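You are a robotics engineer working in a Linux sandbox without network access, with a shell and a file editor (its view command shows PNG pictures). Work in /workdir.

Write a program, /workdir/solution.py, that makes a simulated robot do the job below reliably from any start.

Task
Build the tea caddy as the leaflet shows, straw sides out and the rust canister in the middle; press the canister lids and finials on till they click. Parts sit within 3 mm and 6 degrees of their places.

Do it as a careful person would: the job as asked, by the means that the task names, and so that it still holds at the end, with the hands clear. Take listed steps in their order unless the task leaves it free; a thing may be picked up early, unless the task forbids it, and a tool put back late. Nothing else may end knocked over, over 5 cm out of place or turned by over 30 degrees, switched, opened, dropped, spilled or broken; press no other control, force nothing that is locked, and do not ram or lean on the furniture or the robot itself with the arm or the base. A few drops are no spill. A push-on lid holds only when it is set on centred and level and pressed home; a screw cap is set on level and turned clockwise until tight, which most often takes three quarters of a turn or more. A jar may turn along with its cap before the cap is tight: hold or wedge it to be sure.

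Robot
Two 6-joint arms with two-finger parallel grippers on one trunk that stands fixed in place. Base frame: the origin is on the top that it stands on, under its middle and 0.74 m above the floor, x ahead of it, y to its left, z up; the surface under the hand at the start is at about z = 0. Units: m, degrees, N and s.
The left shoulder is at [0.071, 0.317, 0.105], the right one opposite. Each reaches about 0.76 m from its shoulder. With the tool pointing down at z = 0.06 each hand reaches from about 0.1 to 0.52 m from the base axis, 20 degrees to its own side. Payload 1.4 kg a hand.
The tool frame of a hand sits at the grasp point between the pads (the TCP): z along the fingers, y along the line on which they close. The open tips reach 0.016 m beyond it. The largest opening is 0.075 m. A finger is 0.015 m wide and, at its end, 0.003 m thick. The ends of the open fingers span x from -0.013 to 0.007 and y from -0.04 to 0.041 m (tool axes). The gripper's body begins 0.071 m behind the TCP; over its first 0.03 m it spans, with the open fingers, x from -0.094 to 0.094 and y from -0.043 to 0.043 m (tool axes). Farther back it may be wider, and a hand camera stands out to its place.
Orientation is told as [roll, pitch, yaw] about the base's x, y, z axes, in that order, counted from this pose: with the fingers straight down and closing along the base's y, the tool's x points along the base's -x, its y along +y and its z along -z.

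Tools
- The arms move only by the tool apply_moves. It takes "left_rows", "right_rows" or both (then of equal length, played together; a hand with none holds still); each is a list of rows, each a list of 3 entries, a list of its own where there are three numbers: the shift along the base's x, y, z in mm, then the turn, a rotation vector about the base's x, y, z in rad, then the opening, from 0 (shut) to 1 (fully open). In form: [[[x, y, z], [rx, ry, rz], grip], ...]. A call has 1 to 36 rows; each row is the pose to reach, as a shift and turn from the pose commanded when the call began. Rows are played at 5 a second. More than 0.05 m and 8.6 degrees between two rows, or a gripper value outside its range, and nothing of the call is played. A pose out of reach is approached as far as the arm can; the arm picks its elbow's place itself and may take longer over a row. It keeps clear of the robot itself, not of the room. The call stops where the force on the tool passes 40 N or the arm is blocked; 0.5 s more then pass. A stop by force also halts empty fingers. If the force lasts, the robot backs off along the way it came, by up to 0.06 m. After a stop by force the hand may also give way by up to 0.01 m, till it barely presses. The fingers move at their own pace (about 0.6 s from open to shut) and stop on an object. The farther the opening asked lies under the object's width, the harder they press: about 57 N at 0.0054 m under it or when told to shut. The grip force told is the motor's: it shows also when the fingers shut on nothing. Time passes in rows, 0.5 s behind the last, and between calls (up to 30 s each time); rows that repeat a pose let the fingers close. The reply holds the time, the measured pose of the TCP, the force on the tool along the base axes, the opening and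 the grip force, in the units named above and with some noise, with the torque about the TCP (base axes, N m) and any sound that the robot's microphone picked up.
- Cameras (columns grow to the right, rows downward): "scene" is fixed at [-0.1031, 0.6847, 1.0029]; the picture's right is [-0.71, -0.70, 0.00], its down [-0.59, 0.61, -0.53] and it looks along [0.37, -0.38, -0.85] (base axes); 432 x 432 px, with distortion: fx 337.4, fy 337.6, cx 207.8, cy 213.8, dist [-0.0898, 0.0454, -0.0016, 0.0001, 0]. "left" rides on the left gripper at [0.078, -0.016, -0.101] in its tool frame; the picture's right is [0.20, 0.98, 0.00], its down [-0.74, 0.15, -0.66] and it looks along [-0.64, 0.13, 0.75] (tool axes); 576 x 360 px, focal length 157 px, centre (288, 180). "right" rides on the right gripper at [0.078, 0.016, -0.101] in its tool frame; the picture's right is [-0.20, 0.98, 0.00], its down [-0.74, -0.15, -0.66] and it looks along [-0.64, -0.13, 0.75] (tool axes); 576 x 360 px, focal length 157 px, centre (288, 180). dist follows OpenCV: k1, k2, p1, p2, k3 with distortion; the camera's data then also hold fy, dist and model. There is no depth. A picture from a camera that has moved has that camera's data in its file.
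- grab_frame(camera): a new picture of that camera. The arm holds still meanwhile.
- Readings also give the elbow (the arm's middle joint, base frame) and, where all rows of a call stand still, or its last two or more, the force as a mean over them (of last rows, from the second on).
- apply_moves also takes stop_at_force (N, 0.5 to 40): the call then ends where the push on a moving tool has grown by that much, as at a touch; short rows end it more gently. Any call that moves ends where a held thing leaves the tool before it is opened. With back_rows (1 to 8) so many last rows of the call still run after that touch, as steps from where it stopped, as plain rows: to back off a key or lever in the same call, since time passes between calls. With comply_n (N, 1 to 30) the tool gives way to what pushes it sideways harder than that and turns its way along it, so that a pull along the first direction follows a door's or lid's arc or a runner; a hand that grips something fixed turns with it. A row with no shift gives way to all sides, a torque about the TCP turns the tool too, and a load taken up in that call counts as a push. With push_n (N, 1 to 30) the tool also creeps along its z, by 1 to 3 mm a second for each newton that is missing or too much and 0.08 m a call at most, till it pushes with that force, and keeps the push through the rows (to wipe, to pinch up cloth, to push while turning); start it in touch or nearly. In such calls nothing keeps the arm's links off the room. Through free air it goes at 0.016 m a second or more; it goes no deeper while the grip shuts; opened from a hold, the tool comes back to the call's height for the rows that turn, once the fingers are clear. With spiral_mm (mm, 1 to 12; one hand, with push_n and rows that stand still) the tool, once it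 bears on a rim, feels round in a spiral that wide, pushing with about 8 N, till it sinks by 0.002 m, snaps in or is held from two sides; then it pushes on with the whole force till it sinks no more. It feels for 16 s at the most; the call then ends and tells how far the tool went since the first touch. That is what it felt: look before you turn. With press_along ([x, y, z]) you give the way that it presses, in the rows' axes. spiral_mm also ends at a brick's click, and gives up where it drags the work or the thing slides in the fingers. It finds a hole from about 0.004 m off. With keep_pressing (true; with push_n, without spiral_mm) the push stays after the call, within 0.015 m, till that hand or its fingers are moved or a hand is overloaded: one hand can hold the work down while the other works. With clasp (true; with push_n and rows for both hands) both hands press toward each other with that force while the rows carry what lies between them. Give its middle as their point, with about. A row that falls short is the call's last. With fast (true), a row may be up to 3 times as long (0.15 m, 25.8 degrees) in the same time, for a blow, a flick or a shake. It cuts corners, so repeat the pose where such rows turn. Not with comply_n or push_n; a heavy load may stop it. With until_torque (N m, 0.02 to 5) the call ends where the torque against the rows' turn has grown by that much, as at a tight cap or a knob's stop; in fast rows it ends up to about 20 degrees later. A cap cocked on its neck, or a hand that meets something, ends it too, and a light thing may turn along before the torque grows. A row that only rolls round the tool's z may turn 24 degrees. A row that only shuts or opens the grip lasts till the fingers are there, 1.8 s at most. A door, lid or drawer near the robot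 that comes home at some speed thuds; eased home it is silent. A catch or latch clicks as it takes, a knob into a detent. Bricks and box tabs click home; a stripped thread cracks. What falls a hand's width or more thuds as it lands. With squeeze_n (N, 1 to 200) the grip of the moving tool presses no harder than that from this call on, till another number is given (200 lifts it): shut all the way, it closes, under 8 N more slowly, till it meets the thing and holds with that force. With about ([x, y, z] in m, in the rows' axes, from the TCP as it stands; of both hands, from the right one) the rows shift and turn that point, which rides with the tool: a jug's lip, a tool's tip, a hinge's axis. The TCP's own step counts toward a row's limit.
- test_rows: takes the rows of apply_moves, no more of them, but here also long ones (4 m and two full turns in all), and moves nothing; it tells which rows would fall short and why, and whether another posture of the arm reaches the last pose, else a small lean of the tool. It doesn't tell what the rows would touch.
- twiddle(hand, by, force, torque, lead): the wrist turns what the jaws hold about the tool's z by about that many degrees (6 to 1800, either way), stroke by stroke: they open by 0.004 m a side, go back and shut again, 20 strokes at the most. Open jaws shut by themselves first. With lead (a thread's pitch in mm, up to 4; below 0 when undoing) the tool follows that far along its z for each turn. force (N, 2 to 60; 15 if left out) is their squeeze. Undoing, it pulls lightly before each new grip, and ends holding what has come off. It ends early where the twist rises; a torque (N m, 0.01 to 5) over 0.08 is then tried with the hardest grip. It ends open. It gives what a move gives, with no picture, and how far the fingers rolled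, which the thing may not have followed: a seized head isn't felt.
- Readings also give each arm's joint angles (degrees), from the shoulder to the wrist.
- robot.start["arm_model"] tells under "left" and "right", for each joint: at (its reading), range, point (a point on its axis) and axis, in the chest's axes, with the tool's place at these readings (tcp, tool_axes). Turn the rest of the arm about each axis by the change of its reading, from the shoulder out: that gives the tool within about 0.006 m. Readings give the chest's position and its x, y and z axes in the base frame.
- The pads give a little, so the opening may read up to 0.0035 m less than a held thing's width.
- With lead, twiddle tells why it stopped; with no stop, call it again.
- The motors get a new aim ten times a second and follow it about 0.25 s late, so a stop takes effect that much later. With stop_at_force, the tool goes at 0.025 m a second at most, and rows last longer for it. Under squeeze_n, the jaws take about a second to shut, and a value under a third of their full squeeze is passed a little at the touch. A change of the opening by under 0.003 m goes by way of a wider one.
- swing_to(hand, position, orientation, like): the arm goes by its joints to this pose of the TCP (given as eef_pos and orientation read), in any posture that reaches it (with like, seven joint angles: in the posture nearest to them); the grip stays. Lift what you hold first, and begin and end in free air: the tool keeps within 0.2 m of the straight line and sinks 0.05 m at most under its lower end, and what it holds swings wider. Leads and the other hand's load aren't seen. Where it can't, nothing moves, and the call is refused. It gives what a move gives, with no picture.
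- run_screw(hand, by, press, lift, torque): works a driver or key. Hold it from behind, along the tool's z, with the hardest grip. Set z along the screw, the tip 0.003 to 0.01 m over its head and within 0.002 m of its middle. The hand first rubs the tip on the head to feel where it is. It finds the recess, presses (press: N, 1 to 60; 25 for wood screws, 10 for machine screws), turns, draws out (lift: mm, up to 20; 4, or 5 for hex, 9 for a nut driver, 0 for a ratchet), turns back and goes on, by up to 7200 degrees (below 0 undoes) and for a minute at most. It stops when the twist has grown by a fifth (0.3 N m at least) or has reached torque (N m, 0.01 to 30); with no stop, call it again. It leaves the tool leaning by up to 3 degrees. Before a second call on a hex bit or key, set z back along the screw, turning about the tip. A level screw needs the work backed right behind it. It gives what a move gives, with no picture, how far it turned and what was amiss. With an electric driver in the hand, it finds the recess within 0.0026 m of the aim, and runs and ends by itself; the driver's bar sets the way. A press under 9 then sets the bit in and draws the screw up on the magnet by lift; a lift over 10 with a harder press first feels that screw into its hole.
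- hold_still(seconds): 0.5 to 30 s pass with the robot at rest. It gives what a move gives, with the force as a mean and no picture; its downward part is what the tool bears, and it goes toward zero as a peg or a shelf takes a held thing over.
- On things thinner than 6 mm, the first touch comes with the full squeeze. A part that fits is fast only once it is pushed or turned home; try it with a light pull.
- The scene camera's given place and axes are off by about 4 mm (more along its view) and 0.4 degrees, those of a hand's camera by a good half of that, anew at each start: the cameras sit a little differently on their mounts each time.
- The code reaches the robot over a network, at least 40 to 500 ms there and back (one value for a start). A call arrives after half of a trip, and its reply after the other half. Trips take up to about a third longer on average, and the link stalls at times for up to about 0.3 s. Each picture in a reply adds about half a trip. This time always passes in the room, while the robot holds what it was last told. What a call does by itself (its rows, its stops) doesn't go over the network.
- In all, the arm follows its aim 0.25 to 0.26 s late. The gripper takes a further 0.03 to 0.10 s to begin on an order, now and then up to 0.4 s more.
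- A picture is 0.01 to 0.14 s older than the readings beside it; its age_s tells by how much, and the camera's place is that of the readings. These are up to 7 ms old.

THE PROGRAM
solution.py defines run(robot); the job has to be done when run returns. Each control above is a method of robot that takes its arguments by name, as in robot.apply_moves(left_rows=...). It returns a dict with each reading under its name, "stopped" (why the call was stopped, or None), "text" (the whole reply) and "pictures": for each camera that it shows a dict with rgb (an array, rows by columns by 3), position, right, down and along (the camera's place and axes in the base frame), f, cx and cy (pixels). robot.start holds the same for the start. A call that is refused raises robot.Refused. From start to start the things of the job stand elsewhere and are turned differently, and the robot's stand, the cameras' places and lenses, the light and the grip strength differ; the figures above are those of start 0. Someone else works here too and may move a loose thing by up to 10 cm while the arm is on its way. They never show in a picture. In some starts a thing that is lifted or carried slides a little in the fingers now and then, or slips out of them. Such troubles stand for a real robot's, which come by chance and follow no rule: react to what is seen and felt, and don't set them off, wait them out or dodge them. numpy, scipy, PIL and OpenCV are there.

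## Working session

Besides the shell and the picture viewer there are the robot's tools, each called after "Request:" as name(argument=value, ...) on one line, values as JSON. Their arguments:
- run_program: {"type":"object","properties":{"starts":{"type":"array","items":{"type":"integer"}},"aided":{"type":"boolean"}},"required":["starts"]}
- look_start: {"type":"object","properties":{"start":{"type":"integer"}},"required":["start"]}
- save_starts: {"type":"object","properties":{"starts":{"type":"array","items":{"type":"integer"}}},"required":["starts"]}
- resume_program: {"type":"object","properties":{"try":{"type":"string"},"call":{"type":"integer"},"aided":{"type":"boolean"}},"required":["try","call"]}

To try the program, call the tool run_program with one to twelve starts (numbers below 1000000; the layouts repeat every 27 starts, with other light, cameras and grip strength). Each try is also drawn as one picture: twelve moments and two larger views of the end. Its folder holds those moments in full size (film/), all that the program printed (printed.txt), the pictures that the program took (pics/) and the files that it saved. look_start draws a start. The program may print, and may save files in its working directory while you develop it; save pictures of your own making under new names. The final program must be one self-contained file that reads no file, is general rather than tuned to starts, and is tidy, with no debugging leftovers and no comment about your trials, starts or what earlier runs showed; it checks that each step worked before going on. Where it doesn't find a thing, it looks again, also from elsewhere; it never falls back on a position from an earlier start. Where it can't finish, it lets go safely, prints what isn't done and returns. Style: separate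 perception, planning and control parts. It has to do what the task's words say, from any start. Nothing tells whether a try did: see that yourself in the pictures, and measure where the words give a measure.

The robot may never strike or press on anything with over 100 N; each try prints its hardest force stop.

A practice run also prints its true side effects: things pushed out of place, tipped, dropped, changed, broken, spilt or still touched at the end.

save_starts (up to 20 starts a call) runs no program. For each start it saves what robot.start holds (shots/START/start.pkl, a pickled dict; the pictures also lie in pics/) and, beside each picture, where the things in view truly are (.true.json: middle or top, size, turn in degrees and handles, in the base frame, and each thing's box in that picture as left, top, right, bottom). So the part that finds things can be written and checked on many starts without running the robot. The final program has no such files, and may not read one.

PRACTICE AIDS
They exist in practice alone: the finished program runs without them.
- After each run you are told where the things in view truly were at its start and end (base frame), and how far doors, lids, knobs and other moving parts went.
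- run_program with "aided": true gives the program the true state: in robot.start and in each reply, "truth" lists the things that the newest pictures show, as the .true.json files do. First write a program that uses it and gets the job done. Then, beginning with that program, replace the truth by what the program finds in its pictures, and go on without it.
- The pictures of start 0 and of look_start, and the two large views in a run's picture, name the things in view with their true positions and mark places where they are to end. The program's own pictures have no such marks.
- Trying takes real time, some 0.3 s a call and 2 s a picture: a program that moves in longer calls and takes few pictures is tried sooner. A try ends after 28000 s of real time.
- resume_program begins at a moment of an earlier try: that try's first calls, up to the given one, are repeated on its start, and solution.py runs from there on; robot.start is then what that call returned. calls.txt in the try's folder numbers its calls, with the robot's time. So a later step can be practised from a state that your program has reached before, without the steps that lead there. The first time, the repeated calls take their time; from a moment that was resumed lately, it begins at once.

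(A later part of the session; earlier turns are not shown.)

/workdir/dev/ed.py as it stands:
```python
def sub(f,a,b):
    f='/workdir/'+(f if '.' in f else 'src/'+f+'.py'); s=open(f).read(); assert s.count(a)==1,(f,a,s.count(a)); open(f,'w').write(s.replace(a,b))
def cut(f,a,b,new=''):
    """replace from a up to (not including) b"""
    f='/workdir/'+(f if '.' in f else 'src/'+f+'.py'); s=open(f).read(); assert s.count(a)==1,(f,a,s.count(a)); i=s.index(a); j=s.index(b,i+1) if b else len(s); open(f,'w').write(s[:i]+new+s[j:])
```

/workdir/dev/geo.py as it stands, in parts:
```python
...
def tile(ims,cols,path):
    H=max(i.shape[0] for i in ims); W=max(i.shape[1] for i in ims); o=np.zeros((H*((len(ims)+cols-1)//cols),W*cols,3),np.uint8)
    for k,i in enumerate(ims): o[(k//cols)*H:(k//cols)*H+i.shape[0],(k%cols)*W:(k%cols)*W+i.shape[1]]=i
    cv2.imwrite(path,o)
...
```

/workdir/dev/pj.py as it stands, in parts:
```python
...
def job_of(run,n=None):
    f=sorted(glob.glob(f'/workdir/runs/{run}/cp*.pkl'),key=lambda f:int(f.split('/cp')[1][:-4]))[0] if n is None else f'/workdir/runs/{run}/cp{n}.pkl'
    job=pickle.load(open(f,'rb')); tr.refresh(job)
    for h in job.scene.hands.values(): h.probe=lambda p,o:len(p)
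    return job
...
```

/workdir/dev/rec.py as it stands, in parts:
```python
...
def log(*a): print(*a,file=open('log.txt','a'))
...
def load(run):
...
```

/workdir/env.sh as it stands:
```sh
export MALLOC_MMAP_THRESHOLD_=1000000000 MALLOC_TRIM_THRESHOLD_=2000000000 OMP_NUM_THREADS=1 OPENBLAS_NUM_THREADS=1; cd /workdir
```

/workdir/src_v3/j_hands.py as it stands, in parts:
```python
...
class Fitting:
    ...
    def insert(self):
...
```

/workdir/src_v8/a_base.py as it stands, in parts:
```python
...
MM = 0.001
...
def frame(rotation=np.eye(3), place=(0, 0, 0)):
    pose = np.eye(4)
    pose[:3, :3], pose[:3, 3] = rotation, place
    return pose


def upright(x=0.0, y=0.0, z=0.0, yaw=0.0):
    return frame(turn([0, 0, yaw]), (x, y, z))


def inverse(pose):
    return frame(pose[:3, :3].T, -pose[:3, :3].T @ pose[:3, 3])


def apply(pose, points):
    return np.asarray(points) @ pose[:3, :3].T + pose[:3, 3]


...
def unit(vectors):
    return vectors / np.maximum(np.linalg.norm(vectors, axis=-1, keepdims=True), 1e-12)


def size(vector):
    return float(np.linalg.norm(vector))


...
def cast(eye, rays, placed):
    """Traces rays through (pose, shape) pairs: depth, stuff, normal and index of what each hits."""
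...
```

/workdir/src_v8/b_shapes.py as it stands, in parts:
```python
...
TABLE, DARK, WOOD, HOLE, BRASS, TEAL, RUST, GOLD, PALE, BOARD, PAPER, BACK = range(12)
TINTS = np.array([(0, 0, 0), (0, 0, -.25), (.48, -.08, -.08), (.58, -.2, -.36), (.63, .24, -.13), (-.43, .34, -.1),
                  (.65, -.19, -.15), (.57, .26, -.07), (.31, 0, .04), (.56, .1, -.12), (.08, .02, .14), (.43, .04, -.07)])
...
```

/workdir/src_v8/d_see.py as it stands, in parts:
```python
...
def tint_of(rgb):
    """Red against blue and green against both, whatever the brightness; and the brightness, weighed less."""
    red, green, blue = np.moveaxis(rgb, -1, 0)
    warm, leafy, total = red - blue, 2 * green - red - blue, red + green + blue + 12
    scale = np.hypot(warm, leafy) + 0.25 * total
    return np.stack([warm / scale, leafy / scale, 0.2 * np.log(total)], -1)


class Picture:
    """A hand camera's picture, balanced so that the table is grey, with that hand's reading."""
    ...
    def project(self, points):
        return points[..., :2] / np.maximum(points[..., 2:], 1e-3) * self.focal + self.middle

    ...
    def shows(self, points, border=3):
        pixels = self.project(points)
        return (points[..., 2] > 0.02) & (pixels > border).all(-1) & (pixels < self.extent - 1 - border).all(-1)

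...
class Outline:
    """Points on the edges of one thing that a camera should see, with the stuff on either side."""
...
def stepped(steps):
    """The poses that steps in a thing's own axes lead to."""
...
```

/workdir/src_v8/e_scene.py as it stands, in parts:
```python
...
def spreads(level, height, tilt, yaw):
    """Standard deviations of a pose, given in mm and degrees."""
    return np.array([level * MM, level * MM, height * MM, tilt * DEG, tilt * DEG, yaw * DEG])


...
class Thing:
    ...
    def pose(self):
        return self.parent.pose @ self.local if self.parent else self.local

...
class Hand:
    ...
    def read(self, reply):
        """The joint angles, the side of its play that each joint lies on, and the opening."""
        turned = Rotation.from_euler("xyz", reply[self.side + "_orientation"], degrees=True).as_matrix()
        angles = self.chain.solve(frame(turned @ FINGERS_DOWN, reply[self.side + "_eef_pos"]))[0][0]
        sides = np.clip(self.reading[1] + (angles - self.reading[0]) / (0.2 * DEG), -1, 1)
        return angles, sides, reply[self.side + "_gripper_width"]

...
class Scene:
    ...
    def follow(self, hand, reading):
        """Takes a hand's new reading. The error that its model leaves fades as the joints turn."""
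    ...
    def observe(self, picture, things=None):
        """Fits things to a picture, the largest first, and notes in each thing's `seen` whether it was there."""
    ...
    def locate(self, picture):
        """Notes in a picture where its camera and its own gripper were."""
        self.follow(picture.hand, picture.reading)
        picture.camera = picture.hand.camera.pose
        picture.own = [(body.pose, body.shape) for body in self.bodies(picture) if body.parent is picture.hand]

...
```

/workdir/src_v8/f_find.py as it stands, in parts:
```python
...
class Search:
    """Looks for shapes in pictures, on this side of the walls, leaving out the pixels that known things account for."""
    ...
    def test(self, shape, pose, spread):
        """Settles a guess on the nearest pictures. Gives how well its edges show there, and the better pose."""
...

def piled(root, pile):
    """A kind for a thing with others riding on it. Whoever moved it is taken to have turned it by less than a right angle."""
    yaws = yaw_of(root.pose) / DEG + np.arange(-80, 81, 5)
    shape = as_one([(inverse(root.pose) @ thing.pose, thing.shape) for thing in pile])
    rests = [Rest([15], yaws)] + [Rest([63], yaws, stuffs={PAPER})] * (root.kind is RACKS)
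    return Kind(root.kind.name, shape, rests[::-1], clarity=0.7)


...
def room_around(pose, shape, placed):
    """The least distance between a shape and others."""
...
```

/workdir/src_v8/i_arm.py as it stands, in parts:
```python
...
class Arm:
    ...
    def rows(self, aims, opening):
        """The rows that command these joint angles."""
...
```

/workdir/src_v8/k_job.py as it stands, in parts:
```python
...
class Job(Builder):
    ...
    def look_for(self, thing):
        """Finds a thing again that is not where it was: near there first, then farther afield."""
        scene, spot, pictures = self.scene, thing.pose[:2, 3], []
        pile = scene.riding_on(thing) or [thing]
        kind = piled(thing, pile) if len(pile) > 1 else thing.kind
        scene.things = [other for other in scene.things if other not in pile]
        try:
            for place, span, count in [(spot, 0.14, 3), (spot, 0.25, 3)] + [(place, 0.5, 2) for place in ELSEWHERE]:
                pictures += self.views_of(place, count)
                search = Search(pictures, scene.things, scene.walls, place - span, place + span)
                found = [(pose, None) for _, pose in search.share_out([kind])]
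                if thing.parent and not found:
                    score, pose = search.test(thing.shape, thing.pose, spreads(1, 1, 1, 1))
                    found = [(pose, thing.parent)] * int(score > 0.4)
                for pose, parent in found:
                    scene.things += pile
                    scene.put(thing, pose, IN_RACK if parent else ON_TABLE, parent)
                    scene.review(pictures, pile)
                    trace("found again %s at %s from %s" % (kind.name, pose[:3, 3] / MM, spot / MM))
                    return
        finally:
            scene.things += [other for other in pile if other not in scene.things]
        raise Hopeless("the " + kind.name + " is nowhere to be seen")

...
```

```bash
cd /workdir; cat dev/tr.py dev/pj.py dev/core.py dev/nv.py; cat dev/rec.py | head -40; cat runs/036_start100/printed.txt; grep -c . runs/036_start100/calls.txt
```

```text
# tracing, recording and checkpoints for development runs
import glob,core,pickle,copyreg,time,os,numpy as np,cv2,traceback
from core import *
from rec import Rec,log
from dv import overlay
np.set_printoptions(linewidth=220,suppress=True,precision=1,floatmode='fixed')
KINDS={k.name:k for k in [v for v in vars(core).values() if isinstance(v,Kind)]+CANISTERS+list(PANELS.values())}
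def kind_named(n): return KINDS[n]
copyreg.pickle(Kind,lambda k:(kind_named,(k.name,)))
R=None; LAST={}; COUNT=[]
_look=Arm.look
def look(self): p=_look(self); LAST[self.side]=p; p.n=R.n; return p
Arm.look=look
def sd(sc,a,b):
    n=len(sc.doubt); J=np.linalg.solve(pivot(a.pose[:3,3]),a.sway(n)-b.sway(n)); return np.sqrt(np.diag(J@sc.doubt@J.T))*np.r_[[1000]*3,[1/DEG]*3]
def trace(tag,job=None,arm=None,thing=None,pose=None):
    U=np.r_[[1000]*3,[1/DEG]*3]
    if tag=='checkpoint':
        if 'taken' not in R.last and 'left_eef_pos' not in R.last: return
        rb={s:(a.robot,a.reply) for s,a in job.arms.items()}; P=job.pictures; job.pictures=[]; snaps={}
        for a in job.arms.values(): a.robot=None; snaps[a]=a.snapshot; a.snapshot=None; a.reply={k:v for k,v in a.reply.items() if k!='pictures'}
        pickle.dump(job,open(f'cp{R.n}.pkl','wb')); job.pictures=P; np.savetxt(f'cp{R.n}.key',key(R.last))
        for s,a in job.arms.items(): a.robot,a.reply=rb[s]; a.snapshot=snaps[a]
        log(f'== checkpoint {R.n} t={max(a.reply.get("time",0) for a in job.arms.values()):.0f} cpu={time.process_time():.0f} real={time.time()-T0:.0f}'); return
    if not tag: return
    if tag.startswith('TROUBLE'):
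        COUNT.append(tag)
        if len(COUNT)>GUARD[0] or time.time()-T0>GUARD[1]: log(R.n,tag); raise Hopeless('dev guard')
    if tag=='move':
        m=arm; log('move',m and (m.side,m.thing.kind.name,(m.thing.pose[:3,3]*1000).round(),'to',(m.seat.pose[:3,3]*1000).round(),'relay'*(not any(m.seat in A for _,A in job.steps)),'cost %.1f lean %.0f'%(m.cost,np.degrees(np.arccos(-m.grip[2,2].clip(-1,1)))))); return
    if thing is None: log(R.n,tag); return
    if pose.shape==(6,): log(R.n,tag,pose*U); return
    h=arm.hand; e=gap(pose@thing.local,h.pose@thing.local) if arm.load is thing else gap(pose,h.pose); s=f'{R.n} {tag:9s} err {e*U} F {arm.force.round().astype(int)} w {h.width*1000:.1f}'
    p=LAST.get(arm.side)
    if p is not None and p.n==R.n:
        L=getattr(thing,'last',{}); s+=f" seen {thing.seen} {L.get('share',0):.2f}/{L.get('contrast',0):.2f}/{L.get('chi',0):.0f}/n{L.get('n',0)}"
        if arm.load is thing: s+=f" {'S'*bool(getattr(p,'slid',0))}in {thing.local[:3,3]*1000} sd {sd(job.scene,thing,job.plinth)[:3]} pl {job.plinth.seen}"
        miss=[t.kind.name for t in job.scene.things if t.seen is False and size(t.pose[:3,3]-h.pose[:3,3])<.2]
        if miss: s+=' miss '+','.join(miss)
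        os.makedirs('ov',exist_ok=True); cv2.imwrite(f'ov/{R.n:04d}.jpg',overlay(job.scene,p,4,apply(thing.pose,thing.shape.centre),70,[t for t in job.scene.bodies(p) if size(t.pose[:3,3]-h.pose[:3,3])<.2],f'{R.n} {tag}'),[1,92])
        pickle.dump((p.n,arm.side,p.camera,h.pose,h.width,[(t.kind.name,t.pose,t is arm.load) for t in job.scene.things]),open('views.pkl','ab'))
    else:
        t=arm.reply['text']; extra=[l for l in t.split('\n') if not any(l.startswith(k) for k in ('time','left_','right_','chest'))]
        if extra: s+=' | '+' / '.join(extra)[:260]
    log(s)
core.trace=trace
def key(r): return 1000*(np.r_[[*r['pictures'].values()][0]['position'],[*r['pictures'].values()][0]['along']] if 'taken' in r else np.r_[r['left_eef_pos'],r['right_eef_pos']])
def refresh(job):
    for t in job.scene.things: t.shape=t.kind.shape; t.__dict__.setdefault("surprise",0)
    new,job.scene.stands=caddy(job.plinth,[t for t in job.scene.things if t.kind is RACKS][0])
    old=[a for _,A in job.steps for a in A]
    for _,B in new:
        for b in B:
            a=min([a for a in old if a.kind is b.kind],key=lambda a:size(a.local[:3,3]-b.local[:3,3])+(size(a.on.local[:3,3]-b.on.local[:3,3])))
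            b.part,b.done=a.part,a.done
    job.steps=new; fresh=Job.__new__(Job)
    for h in job.scene.hands.values(): h.__dict__.setdefault('refused',[])
    for a in job.arms.values(): a.__dict__.setdefault('snapshot',None); a.hand.probe=a.probe
    job.scene.trunk=[(np.eye(4), MAST)] + [(upright(*hand.chain.foot), FOOT) for hand in job.scene.hands.values()]
    for k,v in dict(trouble=Trouble('x'),whim=0).items(): job.__dict__.setdefault(k,v)
def start(robot,then=None,run='*'):
    global R,T0
    R=Rec(robot); T0=time.time()
    try:
        if robot.start.get('time',9)>1:
            ns=sorted(glob.glob(f'/workdir/runs/{run}/cp*.key'),reverse=True); f=min(ns,key=lambda f:round(size(np.loadtxt(f)-key(robot.start)),1))
            log('resuming',f); job=pickle.load(open(f[:-3]+'pkl','rb')); R.n=int(f.split('/cp')[1][:-4]); refresh(job)
            for a in job.arms.values(): a.robot=R
        else: job=Job(R)
        try:
            if not job.steps: job.survey()
            (then or Job.build)(job)
        except Trouble as e: log('GAVE UP',e)
        job.clear_away(); log('undone',job.left_undone()); print('undone',job.left_undone())
    except Exception: log(traceback.format_exc()); print(traceback.format_exc()[-300:])
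_li=Lost.__init__
Lost.__init__=lambda self,thing: Exception.__init__(self,thing) if isinstance(thing,str) else _li(self,thing)
def some(k):
    def then(job):
        n=k
        for _,seats in job.steps:
            while n and not all(s.done for s in seats): job.fill_one([s for s in seats if not s.done]); n-=1
    return then

def dropping(spots,k=1):
    """drop the next parts over these spots (None: a free place), then go on"""
    def then(job):
        orig=Job.set_down; left=list(spots); seen=[]
        def sd(self,arm,seat):
            if not left or arm.load in seen: return orig(self,arm,seat)
            spot=left.pop(0); seen.append(arm.load)
            if spot is None: spot=next(free_places(self.scene,arm.load,[arm.side]))[:2,3]
            elif isinstance(spot,str): spot=apply(self.plinth.pose,eval(spot))[:2]
            tool=arm.hand.pose.copy(); a=np.arctan2(*(spot-arm.hand.chain.foot)[::-1])-np.arctan2(*(tool[:2,3]-arm.hand.chain.foot)[::-1])
            tool=frame(turn([0,0,a])@tool[:3,:3],(*spot,0.1)); arm.reach(tool,0.17); log(R.n,'DROP at',arm.load.pose[:3,3]*1000)
            arm.opening=OPEN; arm.play([arm.aim,arm.aim+np.r_[.04,0,0,0,0,0],arm.aim+np.r_[.08,0,0,0,0,0]]); arm.grip(0)
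        Job.set_down=sd; some(k)(job)
    return then

def standing(modes):
    def then(job):
        orig=Arm.open_around; arm=job.arms['left']; sc=job.scene; mode=[None]
        def oa(self,width):
            if mode[0]!='A':
                self.opening=width+2.6*MM; self.play([self.hand.angles+self.droop]*2)
                p=job.look(self); trace('narrow',job,self,cur[0],self.hand.pose)
            orig(self,width)
            p=job.look(self); trace('wide',job,self,cur[0],self.hand.pose)
        Arm.open_around=oa; cur=[None]
        P=sorted([t for t in sc.things if t.kind in PANELS.values()],key=lambda t:-t.shape.radius); todo=list(modes); rng=np.random.default_rng(1)
        for t in P:
            cur[0]=t
            while todo:
                mode[0]=todo.pop(0)
                places=[p for p in itertools.islice(free_places(sc,t,['left']),60)]; rng.shuffle(places); tk=Options.to_take(sc,t,t.pose); tk.costs['right'][:]=np.inf
                ms=[best_move(t,tk,Seat(t.kind,p,[]),Options.to_take(sc,t,p)) for p in places[:8]]; m=min(ms,key=cost_of); trace('move',job,m)
                job.take(m); job.set_down(arm,m.seat); log('RESULT',mode[0],t.kind.name,t.seen,round(t.quality,2))
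                if not t.seen and t.quality<.4: sc.put(t,t.pose,ON_TABLE); t.shape=Shape([Block(PALE,0,6,square(75,62))]); t.kind=Kind('flat',t.shape); break
    return then

GUARD=[7,2700]
def slipping(names,then=None,seed=0):
    """lets go of the named kinds (one entry each) early in the carry"""
    def go(job):
        left=list(names); seen=[]; orig=Arm.run_along; rng=np.random.default_rng(int(abs(job.plinth.pose[0,3])*1e5)%1000+seed); GUARD[:]=7+2*len(names),6000
        def ra(self,path,free=True):
            if self.load and self.load not in seen and len(path)>=9 and free and job.errand is None and any(self.load.kind.name.endswith(n) for n in left):
                k=min(int(rng.integers(6,12)),len(path)-2); left.remove(next(n for n in left if self.load.kind.name.endswith(n))); seen.append(self.load)
                orig(self,path[:k],free); log(R.n,'DROP',self.load.kind.name,'at',self.load.pose[:3,3]*1000)
                self.opening=min(self.load.width+.012,OPEN); self.play([self.aim]*2); self.grip(0)
                log(R.n,'DROP did not fall'); return orig(self,path[k:],free)
            return orig(self,path,free)
        Arm.run_along=ra; (then or Job.build)(job)
    return go
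# planning-only check from a run's first checkpoint: pj.py run...
from dv import *
import tr,glob,core
core.trace=lambda *a:None
def job_of(run,n=None):
    f=sorted(glob.glob(f'/workdir/runs/{run}/cp*.pkl'),key=lambda f:int(f.split('/cp')[1][:-4]))[0] if n is None else f'/workdir/runs/{run}/cp{n}.pkl'
    job=pickle.load(open(f,'rb')); tr.refresh(job)
    for h in job.scene.hands.values(): h.probe=lambda p,o:len(p)
    return job
if __name__=='__main__':
  for run in sys.argv[1:]:
    job=job_of(run); sc=job.scene; out=[]; t0=time.time(); used=set(); sp1=spreads(1,1,1,1)
    for h in sc.hands.values(): h.take((PARKED[0],np.zeros(6),OPEN))
    for name,seats in job.steps:
        seats=list(seats); o=[]
        while seats:
            things=[t for t in sc.things if t.kind in [x.kind for x in seats] and t not in used]
            m=plan(sc,things,seats,0,job.draws)
            if m is None or len(o)>12:
                o.append('FAIL[%s|%s]'%tuple(','.join('%.0f'%min(v.min() for v in O.costs.values()) for O in L) for L in ([Options.to_take(sc,t,t.pose) for t in things],[Options.to_set(sc,x) for x in seats])))
                x=seats.pop(); t=[t for t in things if t.kind is x.kind][0]; x.part=sc.put(t,x.pose,sp1); used.add(t); continue
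            l1=np.degrees(np.arccos(-(m.thing.pose@m.grip)[2,2].clip(-1,1)))
            o.append(f"{m.side[0]}{l1:.0f}{'' if m.seat.on else '~' if m.thing in things else '!'}{'d'*bool(m.width==.033)}{'_'*bool(abs(m.seat.pose[2,2])<.5)}:{m.cost:.0f}")
            h=sc.hands[m.side]; tool=off_the_table(m.thing.pose@m.grip); arm=job.arms[m.side]
            room=Room(sc,h,m.width+.014); goal=h.angles_for(withdrawn(tool,Options.RISE,m.thing.pose))[0][0]; hi=room.lofted(goal,.125)
            if room.way_to(hi) is None: o.append('NOWAY1')
            h.take((hi,np.zeros(6),OPEN))
            if room.way_to(goal) is None: o.append('NOWAY2')
            h.take((h.angles_for(withdrawn(tool,.026,m.thing.pose))[0][0],np.zeros(6),OPEN))
            sc.put(m.thing,h.pose@inverse(inverse(m.thing.pose)@tool),sp1,h); m.thing.width=m.width; sp=best_spin(sc,m.thing,m.seat)
            if sp is None: o.append('NOSPIN'); sp=np.eye(4)
            room=Room(sc,h,m.width,m.thing); t0_=m.seat.pose@sp@inverse(m.thing.local); goal=h.angles_for(raised(t0_,m.seat.hover))[0][0]; hi=room.lofted(goal,t0_[2,3]-m.seat.pose[2,3]+(.11 if m.seat.on else .06))
            if room.way_to(hi) is None: o.append('NOWAY3')
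            h.take((hi,np.zeros(6),OPEN))
            if room.way_to(goal) is None: o.append('NOWAY4')
            sc.put(m.thing,m.seat.pose@sp,sp1,m.seat.base); h.take((h.angles_for(raised(t0_,.04))[0][0],np.zeros(6),OPEN))
            if m.seat.on: seats.remove(m.seat); m.seat.part=m.thing; used.add(m.thing)
        out.append(name[-7:]+' '+' '.join(o))
    print(run,len(sc.things),round(time.time()-t0),'|'.join(out).replace('|nisters',''),flush=True)
def pictures_of(run,job,n=40):
    from rec import load
    sc=job.scene; C=load(run); P=[]; last={}
    for nm,kw,rep in C[:n]:
        if nm=='apply_moves': last['left' if 'left_rows' in kw else 'right']=rep
        if nm=='grab_frame':
            h=sc.hands[kw['camera']]; sc.follow(h,h.read(last[h.side])); p=Picture(rep['pictures'][h.side],h); sc.locate(p); P.append(p)
    return P
import glob as _g
exec(compile(''.join(open(f).read() for f in sorted(_g.glob('/workdir/src/[a-z]_*.py'))),'/workdir/dev/_all.py','exec'))
# nv.py run:call:x,y,z ... : crops round a point from the next pictures after a call
from dv import *
from rec import load
rows=[]
for a in sys.argv[1:]:
    run,n,pt=a.split(':'); C=load(run); pt=np.array(eval(pt))/1000; tiles=[]
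    l=open(f'/workdir/runs/{run}/log.txt').readline(); off=int(l.split('/cp')[1].split('.')[0]) if 'resuming' in l else 0
    for i in range(int(n)-off,len(C)):
        if C[i][0]=='grab_frame' and len(tiles)<5:
            s=[*C[i][2]['pictures'].values()][0]; d=pt-s['position']; q=np.array([d@s['right'],d@s['down'],d@s['along']]); c=q[:2]/q[2]*s['f']+(s['cx'],s['cy'])
            H=int(np.clip(0.085*s['f']/q[2],35,110)); K=170/H
            M=np.array([[K,0,(H-c[0])*K],[0,K,(H-c[1])*K]]); t=cv2.warpAffine(((s['rgb']/255.)**.8*255).astype(np.uint8),M,(340,340),flags=cv2.INTER_CUBIC).copy()
            cv2.putText(t,str(i+off),(5,20),0,.6,(255,255,0),2); tiles.append(t)
    rows.append(np.hstack(tiles+[tiles[0]*0]*(5-len(tiles))))
cv2.imwrite('/workdir/v/a.png',np.vstack(rows)[...,::-1])
# records every call of a run (development only)
import pickle,time,cv2,numpy as np
def log(*a): print(*a,file=open('log.txt','a'))
class Rec:
    def __init__(s,robot):
        s._r=robot; s.start=robot.start; s.Refused=robot.Refused; s.n=0; s.last=s.start; s.f=open('calls.pkl','wb'); pickle.dump(('start',{},s.start),s.f)
    def __getattr__(s,name):
        def call(**kw):
            s.n+=1; t=time.time(); rep=getattr(s._r,name)(**kw); s.last=rep
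            if s.n%100==0: s.f=open(f'calls{s.n:05d}.pkl','wb')
            pickle.dump((name,kw,{k:v for k,v in rep.items()}),s.f); s.f.flush(); return rep
        return call
def load(run):
    import glob; out=[]
    for name in sorted(glob.glob(f'/workdir/runs/{run}/calls*.pkl')):
        f=open(name,'rb')
        while True:
            try: out.append(pickle.load(f))
            except (EOFError,pickle.UnpicklingError): break
    return out
The tea caddy is built.
856
```

```bash
cd /workdir; . ./env.sh; cat > dev/mk.py <<'EOF'
# builds the drop cases: scene and pictures after each drop
from pj import *
from rec import load
CASES=[('035_start48',26,42,None),('035_start48',496,514,None),('035_start48',954,968,(330,434,12)),('035_start57',26,45,None),('035_start57',429,445,None),
       ('035_start57',2167,2181,(301,427,30)),('035_start58',26,43,None),('035_start58',374,394,(335,331,48)),('035_start60',26,55,(489,577,28))]
def case(run,cp,drop,C):
    job=job_of(run,cp); sc=job.scene; L=open(f'/workdir/runs/{run}/log.txt').read().split('\n')
    i=next(i for i,l in enumerate(L) if l.startswith(f'== checkpoint {cp} ')); mv=L[i+1]; import re
    pos=np.array([float(x) for x in re.search(r'array\(\[(.*?)\]',mv)[1].split(',')])/1000
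    thing=min(sc.things,key=lambda t:size(t.pose[:3,3]-pos)); sc.things.remove(thing)
    d=next(l for l in L if l.startswith(f'{drop} DROP')); spot=np.array([float(x) for x in d.split('[')[1].split(']')[0].split()])/1000
    fa=next((l for l in L[L.index(d):] if 'found again' in l or 'GAVE UP' in l)); end=int(fa.split()[0]) if 'found' in fa else drop+60
    P=[]; last={}
    for n,(nm,kw,rep) in enumerate(C[:end+1]):
        if nm=='apply_moves':
            s='left' if 'left_rows' in kw else 'right'
            if n>cp: sc.follow(sc.hands[s],sc.hands[s].read(rep))
        if nm=='grab_frame' and n>drop and len(P)<6:
            h=sc.hands[kw['camera']]; p=Picture(rep['pictures'][h.side],h); h.grey=p.grey; sc.locate(p); sc.observe(p,[h.gripper]); sc.observe(p); p.n=n; P.append(p)
    for h in sc.hands.values(): h.probe=None
    print(run,thing.kind.name,spot,len(P),fa)
    return sc,thing,spot,P
if __name__=='__main__':
    out=[]; last=None
    for run,cp,drop,true in CASES:
        if run!=last: C=load(run); last=run
        out.append((run,*case(run,cp,drop,C),true))
    pickle.dump(out,open('/tmp/cases.pkl','wb'))
EOF
cd dev; time python mk.py; cat dv.py
```

```text
# development helpers
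import sys; sys.path.insert(0,'/workdir/dev')
from core import *
import pickle,time
np.set_printoptions(linewidth=220,suppress=True,precision=2)
def tile(ims,cols,path):
    H=max(i.shape[0] for i in ims); W=max(i.shape[1] for i in ims); o=np.zeros((H*((len(ims)+cols-1)//cols),W*cols,3),np.uint8)
    for k,i in enumerate(ims): o[(k//cols)*H:(k//cols)*H+i.shape[0],(k%cols)*W:(k%cols)*W+i.shape[1]]=i
    cv2.imwrite(path,o)
def overlay(scene,pic,scale=2,around=None,half=40,things=None,label=''):
    im=np.clip((pic.image[...,::-1]/255.)**0.7*255,0,255).astype(np.uint8)
    im=cv2.resize(im,None,fx=scale,fy=scale,interpolation=cv2.INTER_CUBIC); lens=inverse(pic.hand.camera.pose)
    for t in things or scene.bodies(pic):
        try: o=scene.outline(pic,t)
        except Exception as e: continue
        if not len(o): continue
        off,cl=o.match(lens@t.pose,1.5)
        for uv,c,f in zip(pic.project(apply(lens@t.pose,o.points)),cl,off):
            p=((uv+.5)*scale-.5).round().astype(int)
            cv2.rectangle(im,tuple(p),tuple(p+(1 if scale>3 else 0)),(0,255,0) if c>0.15 and abs(f)<.9 else (255,0,255),-1)
    if around is not None:
        u,v=pic.project(apply(lens,around)).astype(int); u=np.clip(u,half,576-half); v=np.clip(v,half,360-half); im=im[(v-half)*scale:(v+half)*scale,(u-half)*scale:(u+half)*scale]
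    im=np.ascontiguousarray(im[::-1,::-1]); cv2.putText(im,label,(3,14),0,.45,(0,255,255),1); return im
def fake_reply(e,side):
    return {side+'_orientation':Rotation.from_matrix(e['R']@FINGERS_DOWN).as_euler('xyz',degrees=True),side+'_eef_pos':e['p'],side+'_gripper_width':e['w']}
def truth_pose(t): return upright(*t['centre'][:2],t['foot_top_z'][0],t['yaw']*DEG)Traceback (most recent call last):
  File "/workdir/dev/mk.py", line 27, in <module>
    out.append((run,*case(run,cp,drop,C),true))
                     ~~~~^^^^^^^^^^^^^^^
  File "/workdir/dev/mk.py", line 9, in case
    pos=np.array([float(x) for x in re.search(r'array\(\[(.*?)\]',mv)[1].split(',')])/1000
                                    ~~~~~~~~~~~~~~~~~~~~~~~~~~~~~~~~~^^^
TypeError: 'NoneType' object is not subscriptable

real	0m4.216s
user	0m1.220s
sys	0m1.841s
```

```bash
cd /workdir; . ./env.sh; grep -A2 "checkpoint 26 \|checkpoint 496 \|checkpoint 954 " runs/035_start48/log.txt; grep "DROP\|found again\|GAVE" runs/035_start*/log.txt
```

```text
== checkpoint 26 t=61 cpu=31 real=124
27 probe 5 (row 11: the arm would meet the robot's body; short by 0.005
28 probe 5 h
--
== checkpoint 496 t=522 cpu=107 real=893
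497 probe 3 h
498 probe 3 h
--
== checkpoint 954 t=808 cpu=153 real=1432
move ('left', 'short panel', array([385.0, 437.0,   5.0]), 'to', array([338.0, 365.0,  19.0]), '', 'cost 1.0 lean 5')
957 above     err [0.0 0.0 0.0 0.0 0.0 0.0] F [-2  0  0] w 19.2 seen True 0.83/0.73/0/n103
runs/035_start48/log.txt:42 DROP teal canister at [257.0 399.1 124.1]
runs/035_start48/log.txt:56 found again teal canister at [192.1 416.6  20.1] from [258.1 399.2]
runs/035_start48/log.txt:263 found again plinth at [339.4 284.9   1.1] from [346.0 230.9]
runs/035_start48/log.txt:514 DROP post at [294.0 385.0 105.1]
runs/035_start48/log.txt:523 found again post at [274.7 427.3  11.7] from [292.4 383.6]
runs/035_start48/log.txt:968 DROP short panel at [362.0 397.5  78.3]
runs/035_start48/log.txt:GAVE UP the short panel is nowhere to be seen
runs/035_start57/log.txt:45 DROP teal canister at [395.6 641.7 113.8]
runs/035_start57/log.txt:55 found again teal canister at [434.8 687.0   0.1] from [395.4 641.4]
runs/035_start57/log.txt:445 DROP post at [408.0 256.5  89.5]
runs/035_start57/log.txt:455 found again post at [428.7 261.7  11.7] from [406.5 255.3]
runs/035_start57/log.txt:2181 DROP short panel at [304.5 427.3 101.5]
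runs/035_start57/log.txt:GAVE UP the short panel is nowhere to be seen
runs/035_start58/log.txt:43 DROP teal canister at [365.4 670.1 114.9]
runs/035_start58/log.txt:52 found again teal canister at [418.6 704.4   0.9] from [365.3 669.3]
runs/035_start58/log.txt:394 DROP post at [337.7 332.0 115.7]
runs/035_start58/log.txt:GAVE UP the post is nowhere to be seen
runs/035_start60/log.txt:55 DROP teal canister at [514.3 573.1 111.6]
runs/035_start60/log.txt:GAVE UP the teal canister is nowhere to be seen
```

```bash
cd /workdir; . ./env.sh; sed -i "s/mv=L\[i+1\]; import re/mv=next(l for l in L[i:] if l.startswith('move')); import re/" dev/mk.py; sed -i "s/CASES=\[('035_start48',26,42,None),('035_start48',496,514,None)/CASES=[('035_start48',26,42,(192,417,20)),('035_start48',496,514,(275,427,12))/; s/('035_start57',26,45,None),('035_start57',429,445,None)/('035_start57',26,45,(435,687,21)),('035_start57',429,445,(429,262,12))/; s/('035_start58',26,43,None)/('035_start58',26,43,(419,704,21))/" dev/mk.py; cd dev; time python mk.py; cat > cv.py <<'EOF'
# crops of the drop cases with optional poses drawn
from pj import *
def crops(sc,P,pt,shape=None,poses=(),n=4,S=260):
    tiles=[]
    for p in P[:n]:
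        q=apply(inverse(p.camera),pt); c=p.project(q); H=int(np.clip(0.075*p.focal/q[2],25,110)); K=S/2/H
        M=np.array([[K,0,(H-c[0])*K],[0,K,(H-c[1])*K]]); t=cv2.warpAffine(((p.image/255.).clip(0,1)**.8*255).astype(np.uint8),M,(S,S),flags=cv2.INTER_CUBIC).copy()
        for pose,col in zip(poses,[(0,255,0),(255,0,255),(0,255,255)]):
            o=Outline(p,p.camera,[(pose,shape)]+[(x.pose,x.shape) for x in sc.things]+p.own,0,1.5)
            for uv in p.project(apply(inverse(p.camera)@pose,o.points)): cv2.circle(t,tuple((M@np.r_[uv,1]).round().astype(int)),0,col,-1)
        tiles.append(t)
    return np.hstack(tiles+[tiles[0]*0]*(n-len(tiles)))
if __name__=='__main__':
    cases=pickle.load(open('/tmp/cases.pkl','rb'))
    cv2.imwrite('/workdir/v/a.png',np.vstack([crops(sc,P,np.array(true)/1000,n=5) for run,sc,t,spot,P,true in cases if len(P)>3])[...,::-1])
EOF
python cv.py
```

```text
035_start48 teal canister [0.3 0.4 0.1] 6 56 found again teal canister at [192.1 416.6  20.1] from [258.1 399.2]
035_start48 post [0.3 0.4 0.1] 3 523 found again post at [274.7 427.3  11.7] from [292.4 383.6]
035_start48 short panel [0.4 0.4 0.1] 6 GAVE UP the short panel is nowhere to be seen
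035_start57 teal canister [0.4 0.6 0.1] 3 55 found again teal canister at [434.8 687.0   0.1] from [395.4 641.4]
035_start57 post [0.4 0.3 0.1] 3 455 found again post at [428.7 261.7  11.7] from [406.5 255.3]
035_start57 short panel [0.3 0.4 0.1] 6 GAVE UP the short panel is nowhere to be seen
035_start58 teal canister [0.4 0.7 0.1] 3 52 found again teal canister at [418.6 704.4   0.9] from [365.3 669.3]
035_start58 post [0.3 0.3 0.1] 6 GAVE UP the post is nowhere to be seen
035_start60 teal canister [0.5 0.6 0.1] 6 GAVE UP the teal canister is nowhere to be seen
real	0m19.651s
user	0m13.248s
sys	0m6.368s
```

View /workdir/v/a.png

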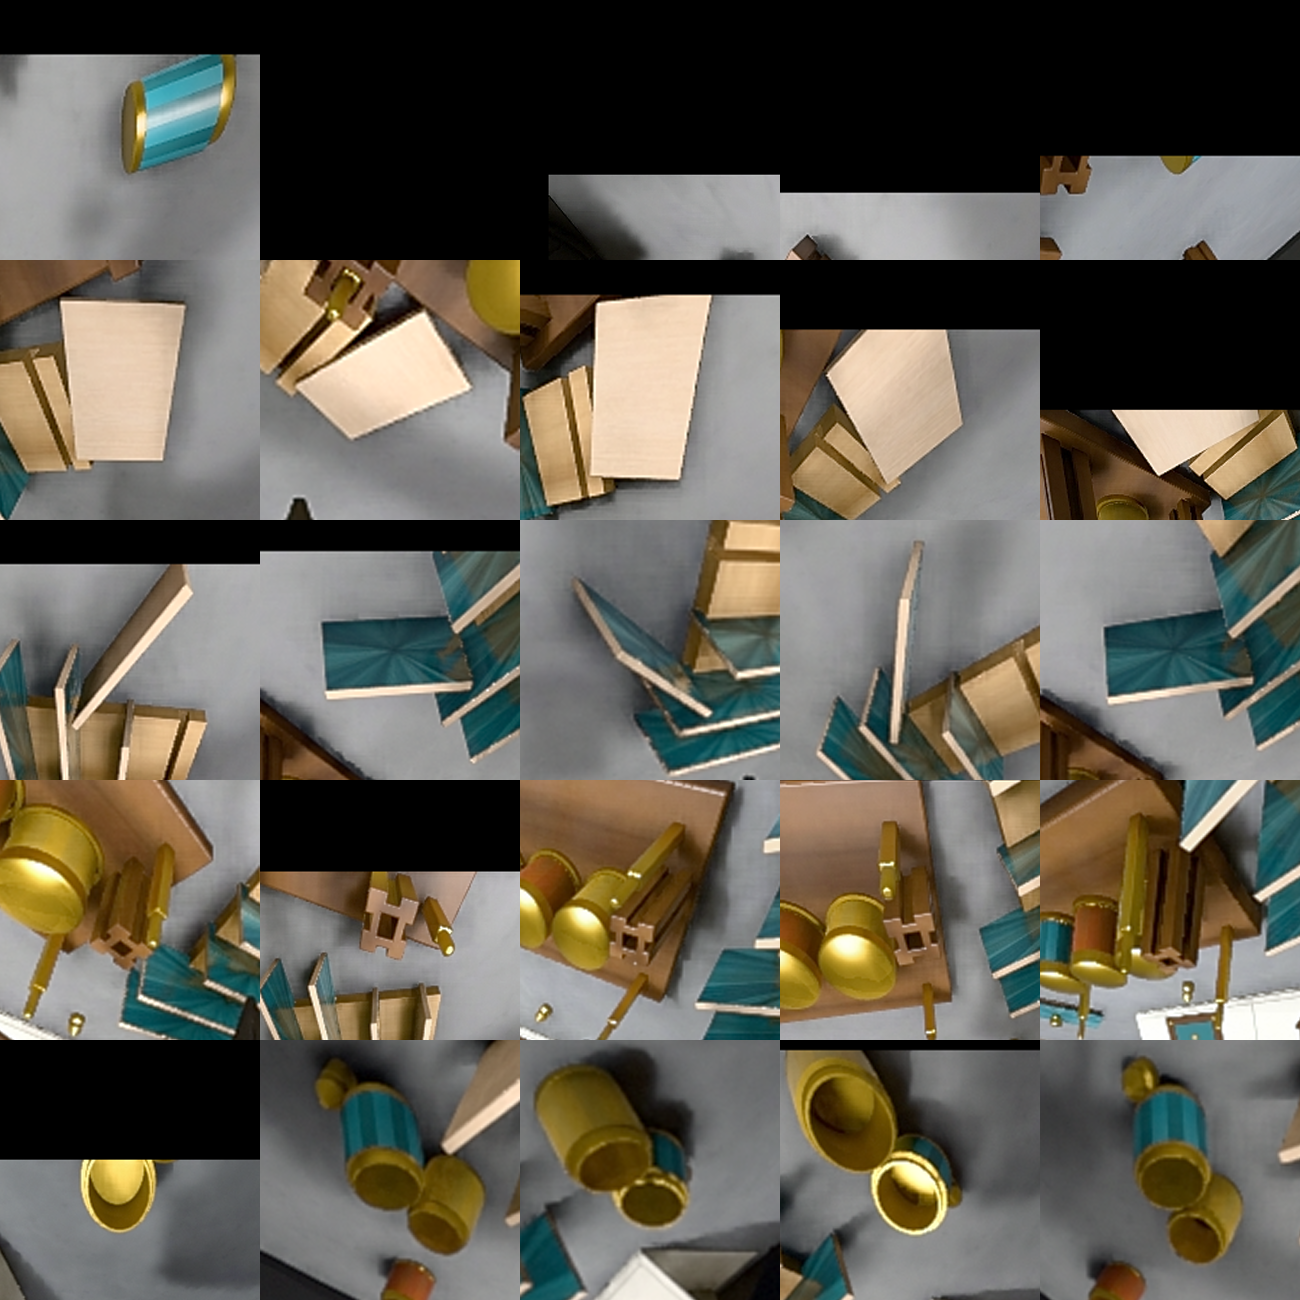

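```bash
cd /workdir; . ./env.sh; python - <<'EOF'
import sys; sys.path.insert(0,'dev')
from ed import *
sub('f_find','''def piled(root, pile):''','''class Rummage:
    """Looks for a shape that may lie anyhow, by where its stuffs explain the pictures better than the known things do."""

    def __init__(self, search, shape):
        self.search, self.shape, self.draws = search, shape, np.random.default_rng(0)
        skin = []
        for eye in shape.centre + 5 * shape.radius * unit(self.draws.normal(size=(60, 3))):
            rays = unit(shape.centre + shape.radius * self.draws.uniform(-1, 1, (60, 3)) - eye)
            depth, stuff, normal, owner = cast(eye, rays, [(np.eye(4), shape)])
            skin += list(np.c_[eye + rays * depth[:, None], normal, stuff][owner == 0])
        skin = self.draws.permutation(skin)[:240]
        self.points, self.normals, self.stuffs = skin[:, :3], skin[:, 3:6], skin[:, 6].astype(int)
        self.views = [self.evidence(picture, rays, free) for picture, rays, free in search.views]

    def evidence(self, picture, rays, free):
        """For each stuff and every second pixel, how much more it looks like that than as expected; and the depths expected."""
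        depth, expected = (a.reshape(picture.extent[::-1] // 2) for a in cast(picture.camera[:3, 3], rays, self.search.placed + picture.own)[:2])
        image = cv2.resize(picture.image, None, fx=0.5, fy=0.5, interpolation=cv2.INTER_AREA)
        hues, tints = tint_of(image)[..., :2], TINTS[:, None, None, :2]
        shares = np.clip((hues * tints).sum(-1) / ((tints ** 2).sum(-1) + 1e-6), 0.55, 1.15)
        misses = np.linalg.norm(hues - shares[..., None] * tints, axis=-1)
        near = np.array([cv2.dilate(np.uint8(expected == stuff), np.ones((3, 3))) for stuff in range(len(TINTS))])
        gains = np.clip((np.where(near, misses, 1).min(0) - misses) / 0.12, -1, 1)
        gains = np.minimum(gains, 1.5 - misses / 0.15).clip(-1) * ((image.sum(-1) > 43) & ~np.isin(expected, (PAPER, DARK)))
        gains[DARK] = 0
        return picture, gains.astype(np.float32), depth

    def scores(self, poses, count):
        """How well each pose explains the pictures, judged at so many points of the shape's skin."""
        total, turned = 0, poses[:, :3, :3].transpose(0, 2, 1)
        points, normals = self.points[:count] @ turned + poses[:, None, :3, 3], self.normals[:count] @ turned
        for picture, gains, depth in self.views:
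            spots = apply(inverse(picture.camera), points)
            reach = np.sqrt(np.einsum("ijk,ijk->ij", spots, spots))
            facing = np.einsum("ijk,ijk->ij", normals, picture.camera[:3, 3] - points) / reach
            column, row = np.moveaxis(picture.project(spots).clip(0, picture.extent - 1) // 2, -1, 0).astype(int)
            shown = (facing > 0) & picture.shows(spots) & (reach < depth[row, column] + 3 * MM)
            total = total + (gains[self.stuffs[:count], row, column] * facing * shown).mean(1)
        return 4 * total / len(self.views) - 10 * np.maximum(-points[..., 2].min(1), 0)

    def seeds(self, count):
        """Random poses that put some point of the shape on a pixel that looks like it."""
        draws, found = self.draws, []
        for (picture, gains, _), (_, rays, _) in zip(self.views, self.search.views):
            poses = np.tile(np.eye(4), (count, 1, 1))
            poses[:, :3, :3] = Rotation.from_quat(draws.normal(size=(count, 4))).as_matrix()
            poses[::2, :3, :3] = [upright(yaw=yaw)[:3, :3] for yaw in draws.uniform(0, 2 * np.pi, count // 2)]
            points = self.points @ poses[:, :3, :3].transpose(0, 2, 1)
            heights = draws.choice([0, 0, 0.018, 0.1], count) * draws.random(count) ** 0.3 - points[..., 2].min(1)
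            eye, anchors = picture.camera[:3, 3], points[np.arange(count), draws.integers(len(self.points), size=count)]
            hits = eye[:2] + rays[:, :2] * (0.03 - eye[2]) / np.minimum(rays[:, 2:], -1e-3) - self.search.low
            odds = gains[np.unique(self.stuffs)].max(0).clip(0).ravel() ** 2 * ((hits > 0) & (hits < self.search.span)).all(1)
            if odds.sum() > 0:
                rays = rays[draws.choice(len(rays), count, p=odds / odds.sum())]
                poses[:, :3, 3] = eye + rays * ((heights + anchors[:, 2] - eye[2]) / rays[:, 2])[:, None] - anchors
                found += list(poses)
        return np.reshape(found, (-1, 4, 4))

    def candidates(self):
        """The likeliest poses after many have crept uphill, each with its score, best first."""
        poses, centre = self.seeds(30000 // len(self.views) // 2 * 2), frame(place=self.shape.centre)
        if not len(poses):
            return []
        scores = self.scores(poses, 40)
        for keep, stride, count in ((160, 0.3, 60), (60, 0.2, 120), (24, 0.1, 240), (8, 0.05, 240)):
            poses = poses[np.argsort(-scores)[:keep]]
            for _ in range(6):
                steps = self.draws.normal(size=(len(poses), 20, 6)) * stride * np.repeat([self.shape.radius / 2, 1], 3)
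                steps *= self.draws.random((len(poses), 20, 1)) * (np.arange(20) > 0)[:, None]
                tries = poses[:, None] @ centre @ stepped(steps.reshape(-1, 6)).reshape(-1, 20, 4, 4) @ inverse(centre)
                tried = self.scores(tries.reshape(-1, 4, 4), count).reshape(-1, 20)
                poses, scores = tries[np.arange(len(poses)), tried.argmax(1)], tried.max(1)
        return [(scores[i], poses[i]) for i in np.argsort(-scores)]


def piled(root, pile):''')
EOF
cat > dev/t50.py <<'EOF'
from cv import *
cases=pickle.load(open('/tmp/cases.pkl','rb')); rows=[]; N=int(sys.argv[1])
for k,(run,sc,t,spot,P,true) in enumerate(cases):
    if len(sys.argv)>2 and str(k) not in sys.argv[2]: continue
    P=P[:N]; t0=time.time(); S=Search(P,sc.things,sc.walls,spot[:2]-.14,spot[:2]+.14); Rm=Rummage(S,t.shape); t1=time.time(); c=Rm.candidates(); t2=time.time()
    res=[(*S.test(t.shape,p,spreads(3,3,5,5)),s,p) for s,p in c]; res=[(a,b,s,p,Rm.scores(b[None],240)[0]) for a,b,s,p in res]
    print(k,run,t.kind.name,true,'%.1f %.1f %.1f s'%(t1-t0,t2-t1,time.time()-t2))
    for a,b,s,p,s2 in sorted(res,key=lambda r:-r[0]-r[4])[:4]: print('   region %.2f -> %.2f edge %.2f'%(s,s2,a),(apply(b,t.shape.centre)*1000).round(),'z',b[:3,2].round(2),'y',b[:3,1].round(2),'room %.1f'%(1000*room_around(b,t.shape,S.placed)))
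    best=max(res,key=lambda r:r[0]+r[4]); rows.append(crops(sc,P,np.array(true)/1000,t.shape,[best[1]],n=3,S=220))
tile([r[...,::-1] for r in rows],2,'/workdir/v/a.png')
EOF
cd dev; python t50.py 3
```

```text
0 035_start48 teal canister (192, 417, 20) 1.0 4.4 0.0 s
   region 0.32 -> 0.32 edge 0.00 [176.0 429.0  21.0] z [ 0.8 -0.6 -0.1] y [ 0.5  0.8 -0.4] room 69.7
   region 0.31 -> 0.31 edge 0.00 [176.0 427.0  25.0] z [ 0.8 -0.6 -0.1] y [ 0.5  0.8 -0.4] room 67.4
   region 0.31 -> 0.31 edge 0.00 [175.0 427.0  25.0] z [ 0.8 -0.5 -0.1] y [0.6 0.8 0.2] room 68.1
   region 0.31 -> 0.31 edge 0.00 [176.0 428.0  24.0] z [ 0.8 -0.5 -0.1] y [0.5 0.8 0.1] room 69.6
1 035_start48 post (275, 427, 12) 0.5 3.6 0.4 s
   region 0.78 -> 0.74 edge 0.90 [272.0 441.0  12.0] z [ 0.1 -1.0 -0.0] y [-0.0 -0.0  1.0] room 39.8
   region 0.76 -> 0.75 edge 0.83 [272.0 440.0  15.0] z [ 0.1 -1.0  0.0] y [-0.1 -0.0  1.0] room 38.7
   region 0.75 -> 0.74 edge 0.77 [272.0 441.0  13.0] z [ 0.1 -1.0 -0.0] y [ 0.0 -0.0  1.0] room 39.6
   region 0.75 -> 0.71 edge 0.78 [271.0 441.0  13.0] z [ 0.1 -1.0  0.1] y [-0.1  0.1  1.0] room 39.4
2 035_start48 short panel (330, 434, 12) 0.6 3.8 0.4 s
   region 1.54 -> 1.45 edge 0.46 [336.0 437.0   4.0] z [-0.9  0.3 -0.1] y [-0.1 -0.2  1.0] room -2.1
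   region 1.53 -> 1.43 edge 0.48 [337.0 437.0   5.0] z [-0.9  0.4 -0.1] y [-0.2 -0.2  1.0] room -2.7
   region 1.53 -> 1.43 edge 0.48 [337.0 437.0   4.0] z [-0.9  0.4 -0.1] y [-0.2 -0.2  1.0] room -2.2
   region 1.54 -> 1.42 edge 0.47 [337.0 437.0   3.0] z [-0.9  0.4 -0.1] y [-0.2 -0.2  1.0] room -2.7
3 035_start57 teal canister (435, 687, 21) 0.7 4.3 0.5 s
   region 0.67 -> 0.64 edge 0.83 [435.0 686.0  20.0] z [-0.0 -0.0 -1.0] y [ 0.8 -0.6  0.0] room 52.1
   region 0.68 -> 0.65 edge 0.82 [435.0 686.0  20.0] z [-0.0 -0.1 -1.0] y [ 0.6 -0.8  0.0] room 52.4
   region 0.67 -> 0.61 edge 0.83 [434.0 686.0  20.0] z [-0.0 -0.0 -1.0] y [ 0.7 -0.7  0.0] room 52.1
   region 0.68 -> 0.61 edge 0.80 [435.0 686.0  20.0] z [-0.0 -0.1 -1.0] y [ 0.3 -0.9  0.0] room 51.8
4 035_start57 post (429, 262, 12) 0.8 3.1 0.4 s
   region 0.98 -> 0.98 edge 0.97 [471.0 277.0  11.0] z [ 0.9  0.3 -0.0] y [-0.3  0.9  0.0] room 13.7
   region 1.09 -> 1.05 edge 0.80 [443.0 267.0  13.0] z [-0.9 -0.3  0.0] y [ 0.3 -0.9  0.1] room 11.1
   region 1.08 -> 1.03 edge 0.81 [443.0 267.0  12.0] z [-0.9 -0.3  0.0] y [ 0.3 -0.9  0.1] room 11.6
   region 1.06 -> 1.02 edge 0.75 [443.0 267.0  12.0] z [-0.9 -0.3  0.0] y [ 0.3 -0.9  0.1] room 11.8
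5 035_start57 short panel (301, 427, 30) 0.5 3.0 0.4 s
   region 0.55 -> 0.52 edge 0.86 [305.0 427.0  30.0] z [0.0 0.0 1.0] y [ 0.8 -0.6 -0.0] room 3.0
   region 0.54 -> 0.52 edge 0.86 [305.0 427.0  29.0] z [-0.0 -0.0  1.0] y [ 0.8 -0.6 -0.0] room 2.9
   region 0.54 -> 0.51 edge 0.86 [305.0 427.0  30.0] z [-0.0 -0.0  1.0] y [ 0.8 -0.6 -0.0] room 2.9
   region 0.56 -> 0.51 edge 0.86 [305.0 428.0  30.0] z [-0.0 -0.0  1.0] y [ 0.8 -0.6  0.0] room 2.6
6 035_start58 teal canister (419, 704, 21) 0.5 3.0 0.4 s
   region 0.76 -> 0.69 edge 0.88 [418.0 704.0  20.0] z [-0.0 -0.0 -1.0] y [-0.3 -0.9  0.0] room 1000.0
   region 0.76 -> 0.67 edge 0.87 [418.0 704.0  19.0] z [ 0.0 -0.0 -1.0] y [-0.6 -0.8 -0.0] room 1000.0
   region 0.75 -> 0.65 edge 0.89 [418.0 704.0  20.0] z [ 0.0 -0.0 -1.0] y [-0.3 -1.0  0.0] room 1000.0
   region 0.77 -> 0.65 edge 0.89 [418.0 704.0  20.0] z [-0.0 -0.0 -1.0] y [-0.5 -0.8  0.0] room 1000.0
7 035_start58 post (335, 331, 48) 0.5 3.0 0.4 s
   region 0.16 -> 0.16 edge 0.86 [337.0 334.0  62.0] z [ 0.0 -0.1  1.0] y [-1.0 -0.0  0.0] room -0.7
   region 0.17 -> 0.15 edge 0.84 [337.0 333.0  62.0] z [-0.0 -0.1  1.0] y [-1.0  0.0 -0.0] room -0.4
   region 0.18 -> 0.16 edge 0.78 [337.0 334.0  62.0] z [ 0.0 -0.2  1.0] y [-1.0 -0.0  0.0] room -0.5
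   region 0.17 -> 0.15 edge 0.77 [337.0 334.0  63.0] z [-0.0 -0.2  1.0] y [-1.0  0.1  0.0] room 0.7
8 035_start60 teal canister (489, 577, 28) 0.6 3.4 0.4 s
   region 0.53 -> 0.49 edge 0.77 [496.0 570.0  25.0] z [ 0.4  0.0 -0.9] y [0.9 0.3 0.4] room -5.1
   region 0.53 -> 0.50 edge 0.76 [496.0 570.0  25.0] z [ 0.5  0.0 -0.9] y [0.6 0.8 0.3] room -5.1
   region 0.53 -> 0.47 edge 0.77 [496.0 570.0  25.0] z [ 0.5  0.0 -0.9] y [0.8 0.4 0.4] room -4.5
   region 0.54 -> 0.49 edge 0.74 [496.0 570.0  25.0] z [ 0.4  0.1 -0.9] y [0.7 0.7 0.3] room -5.0
```

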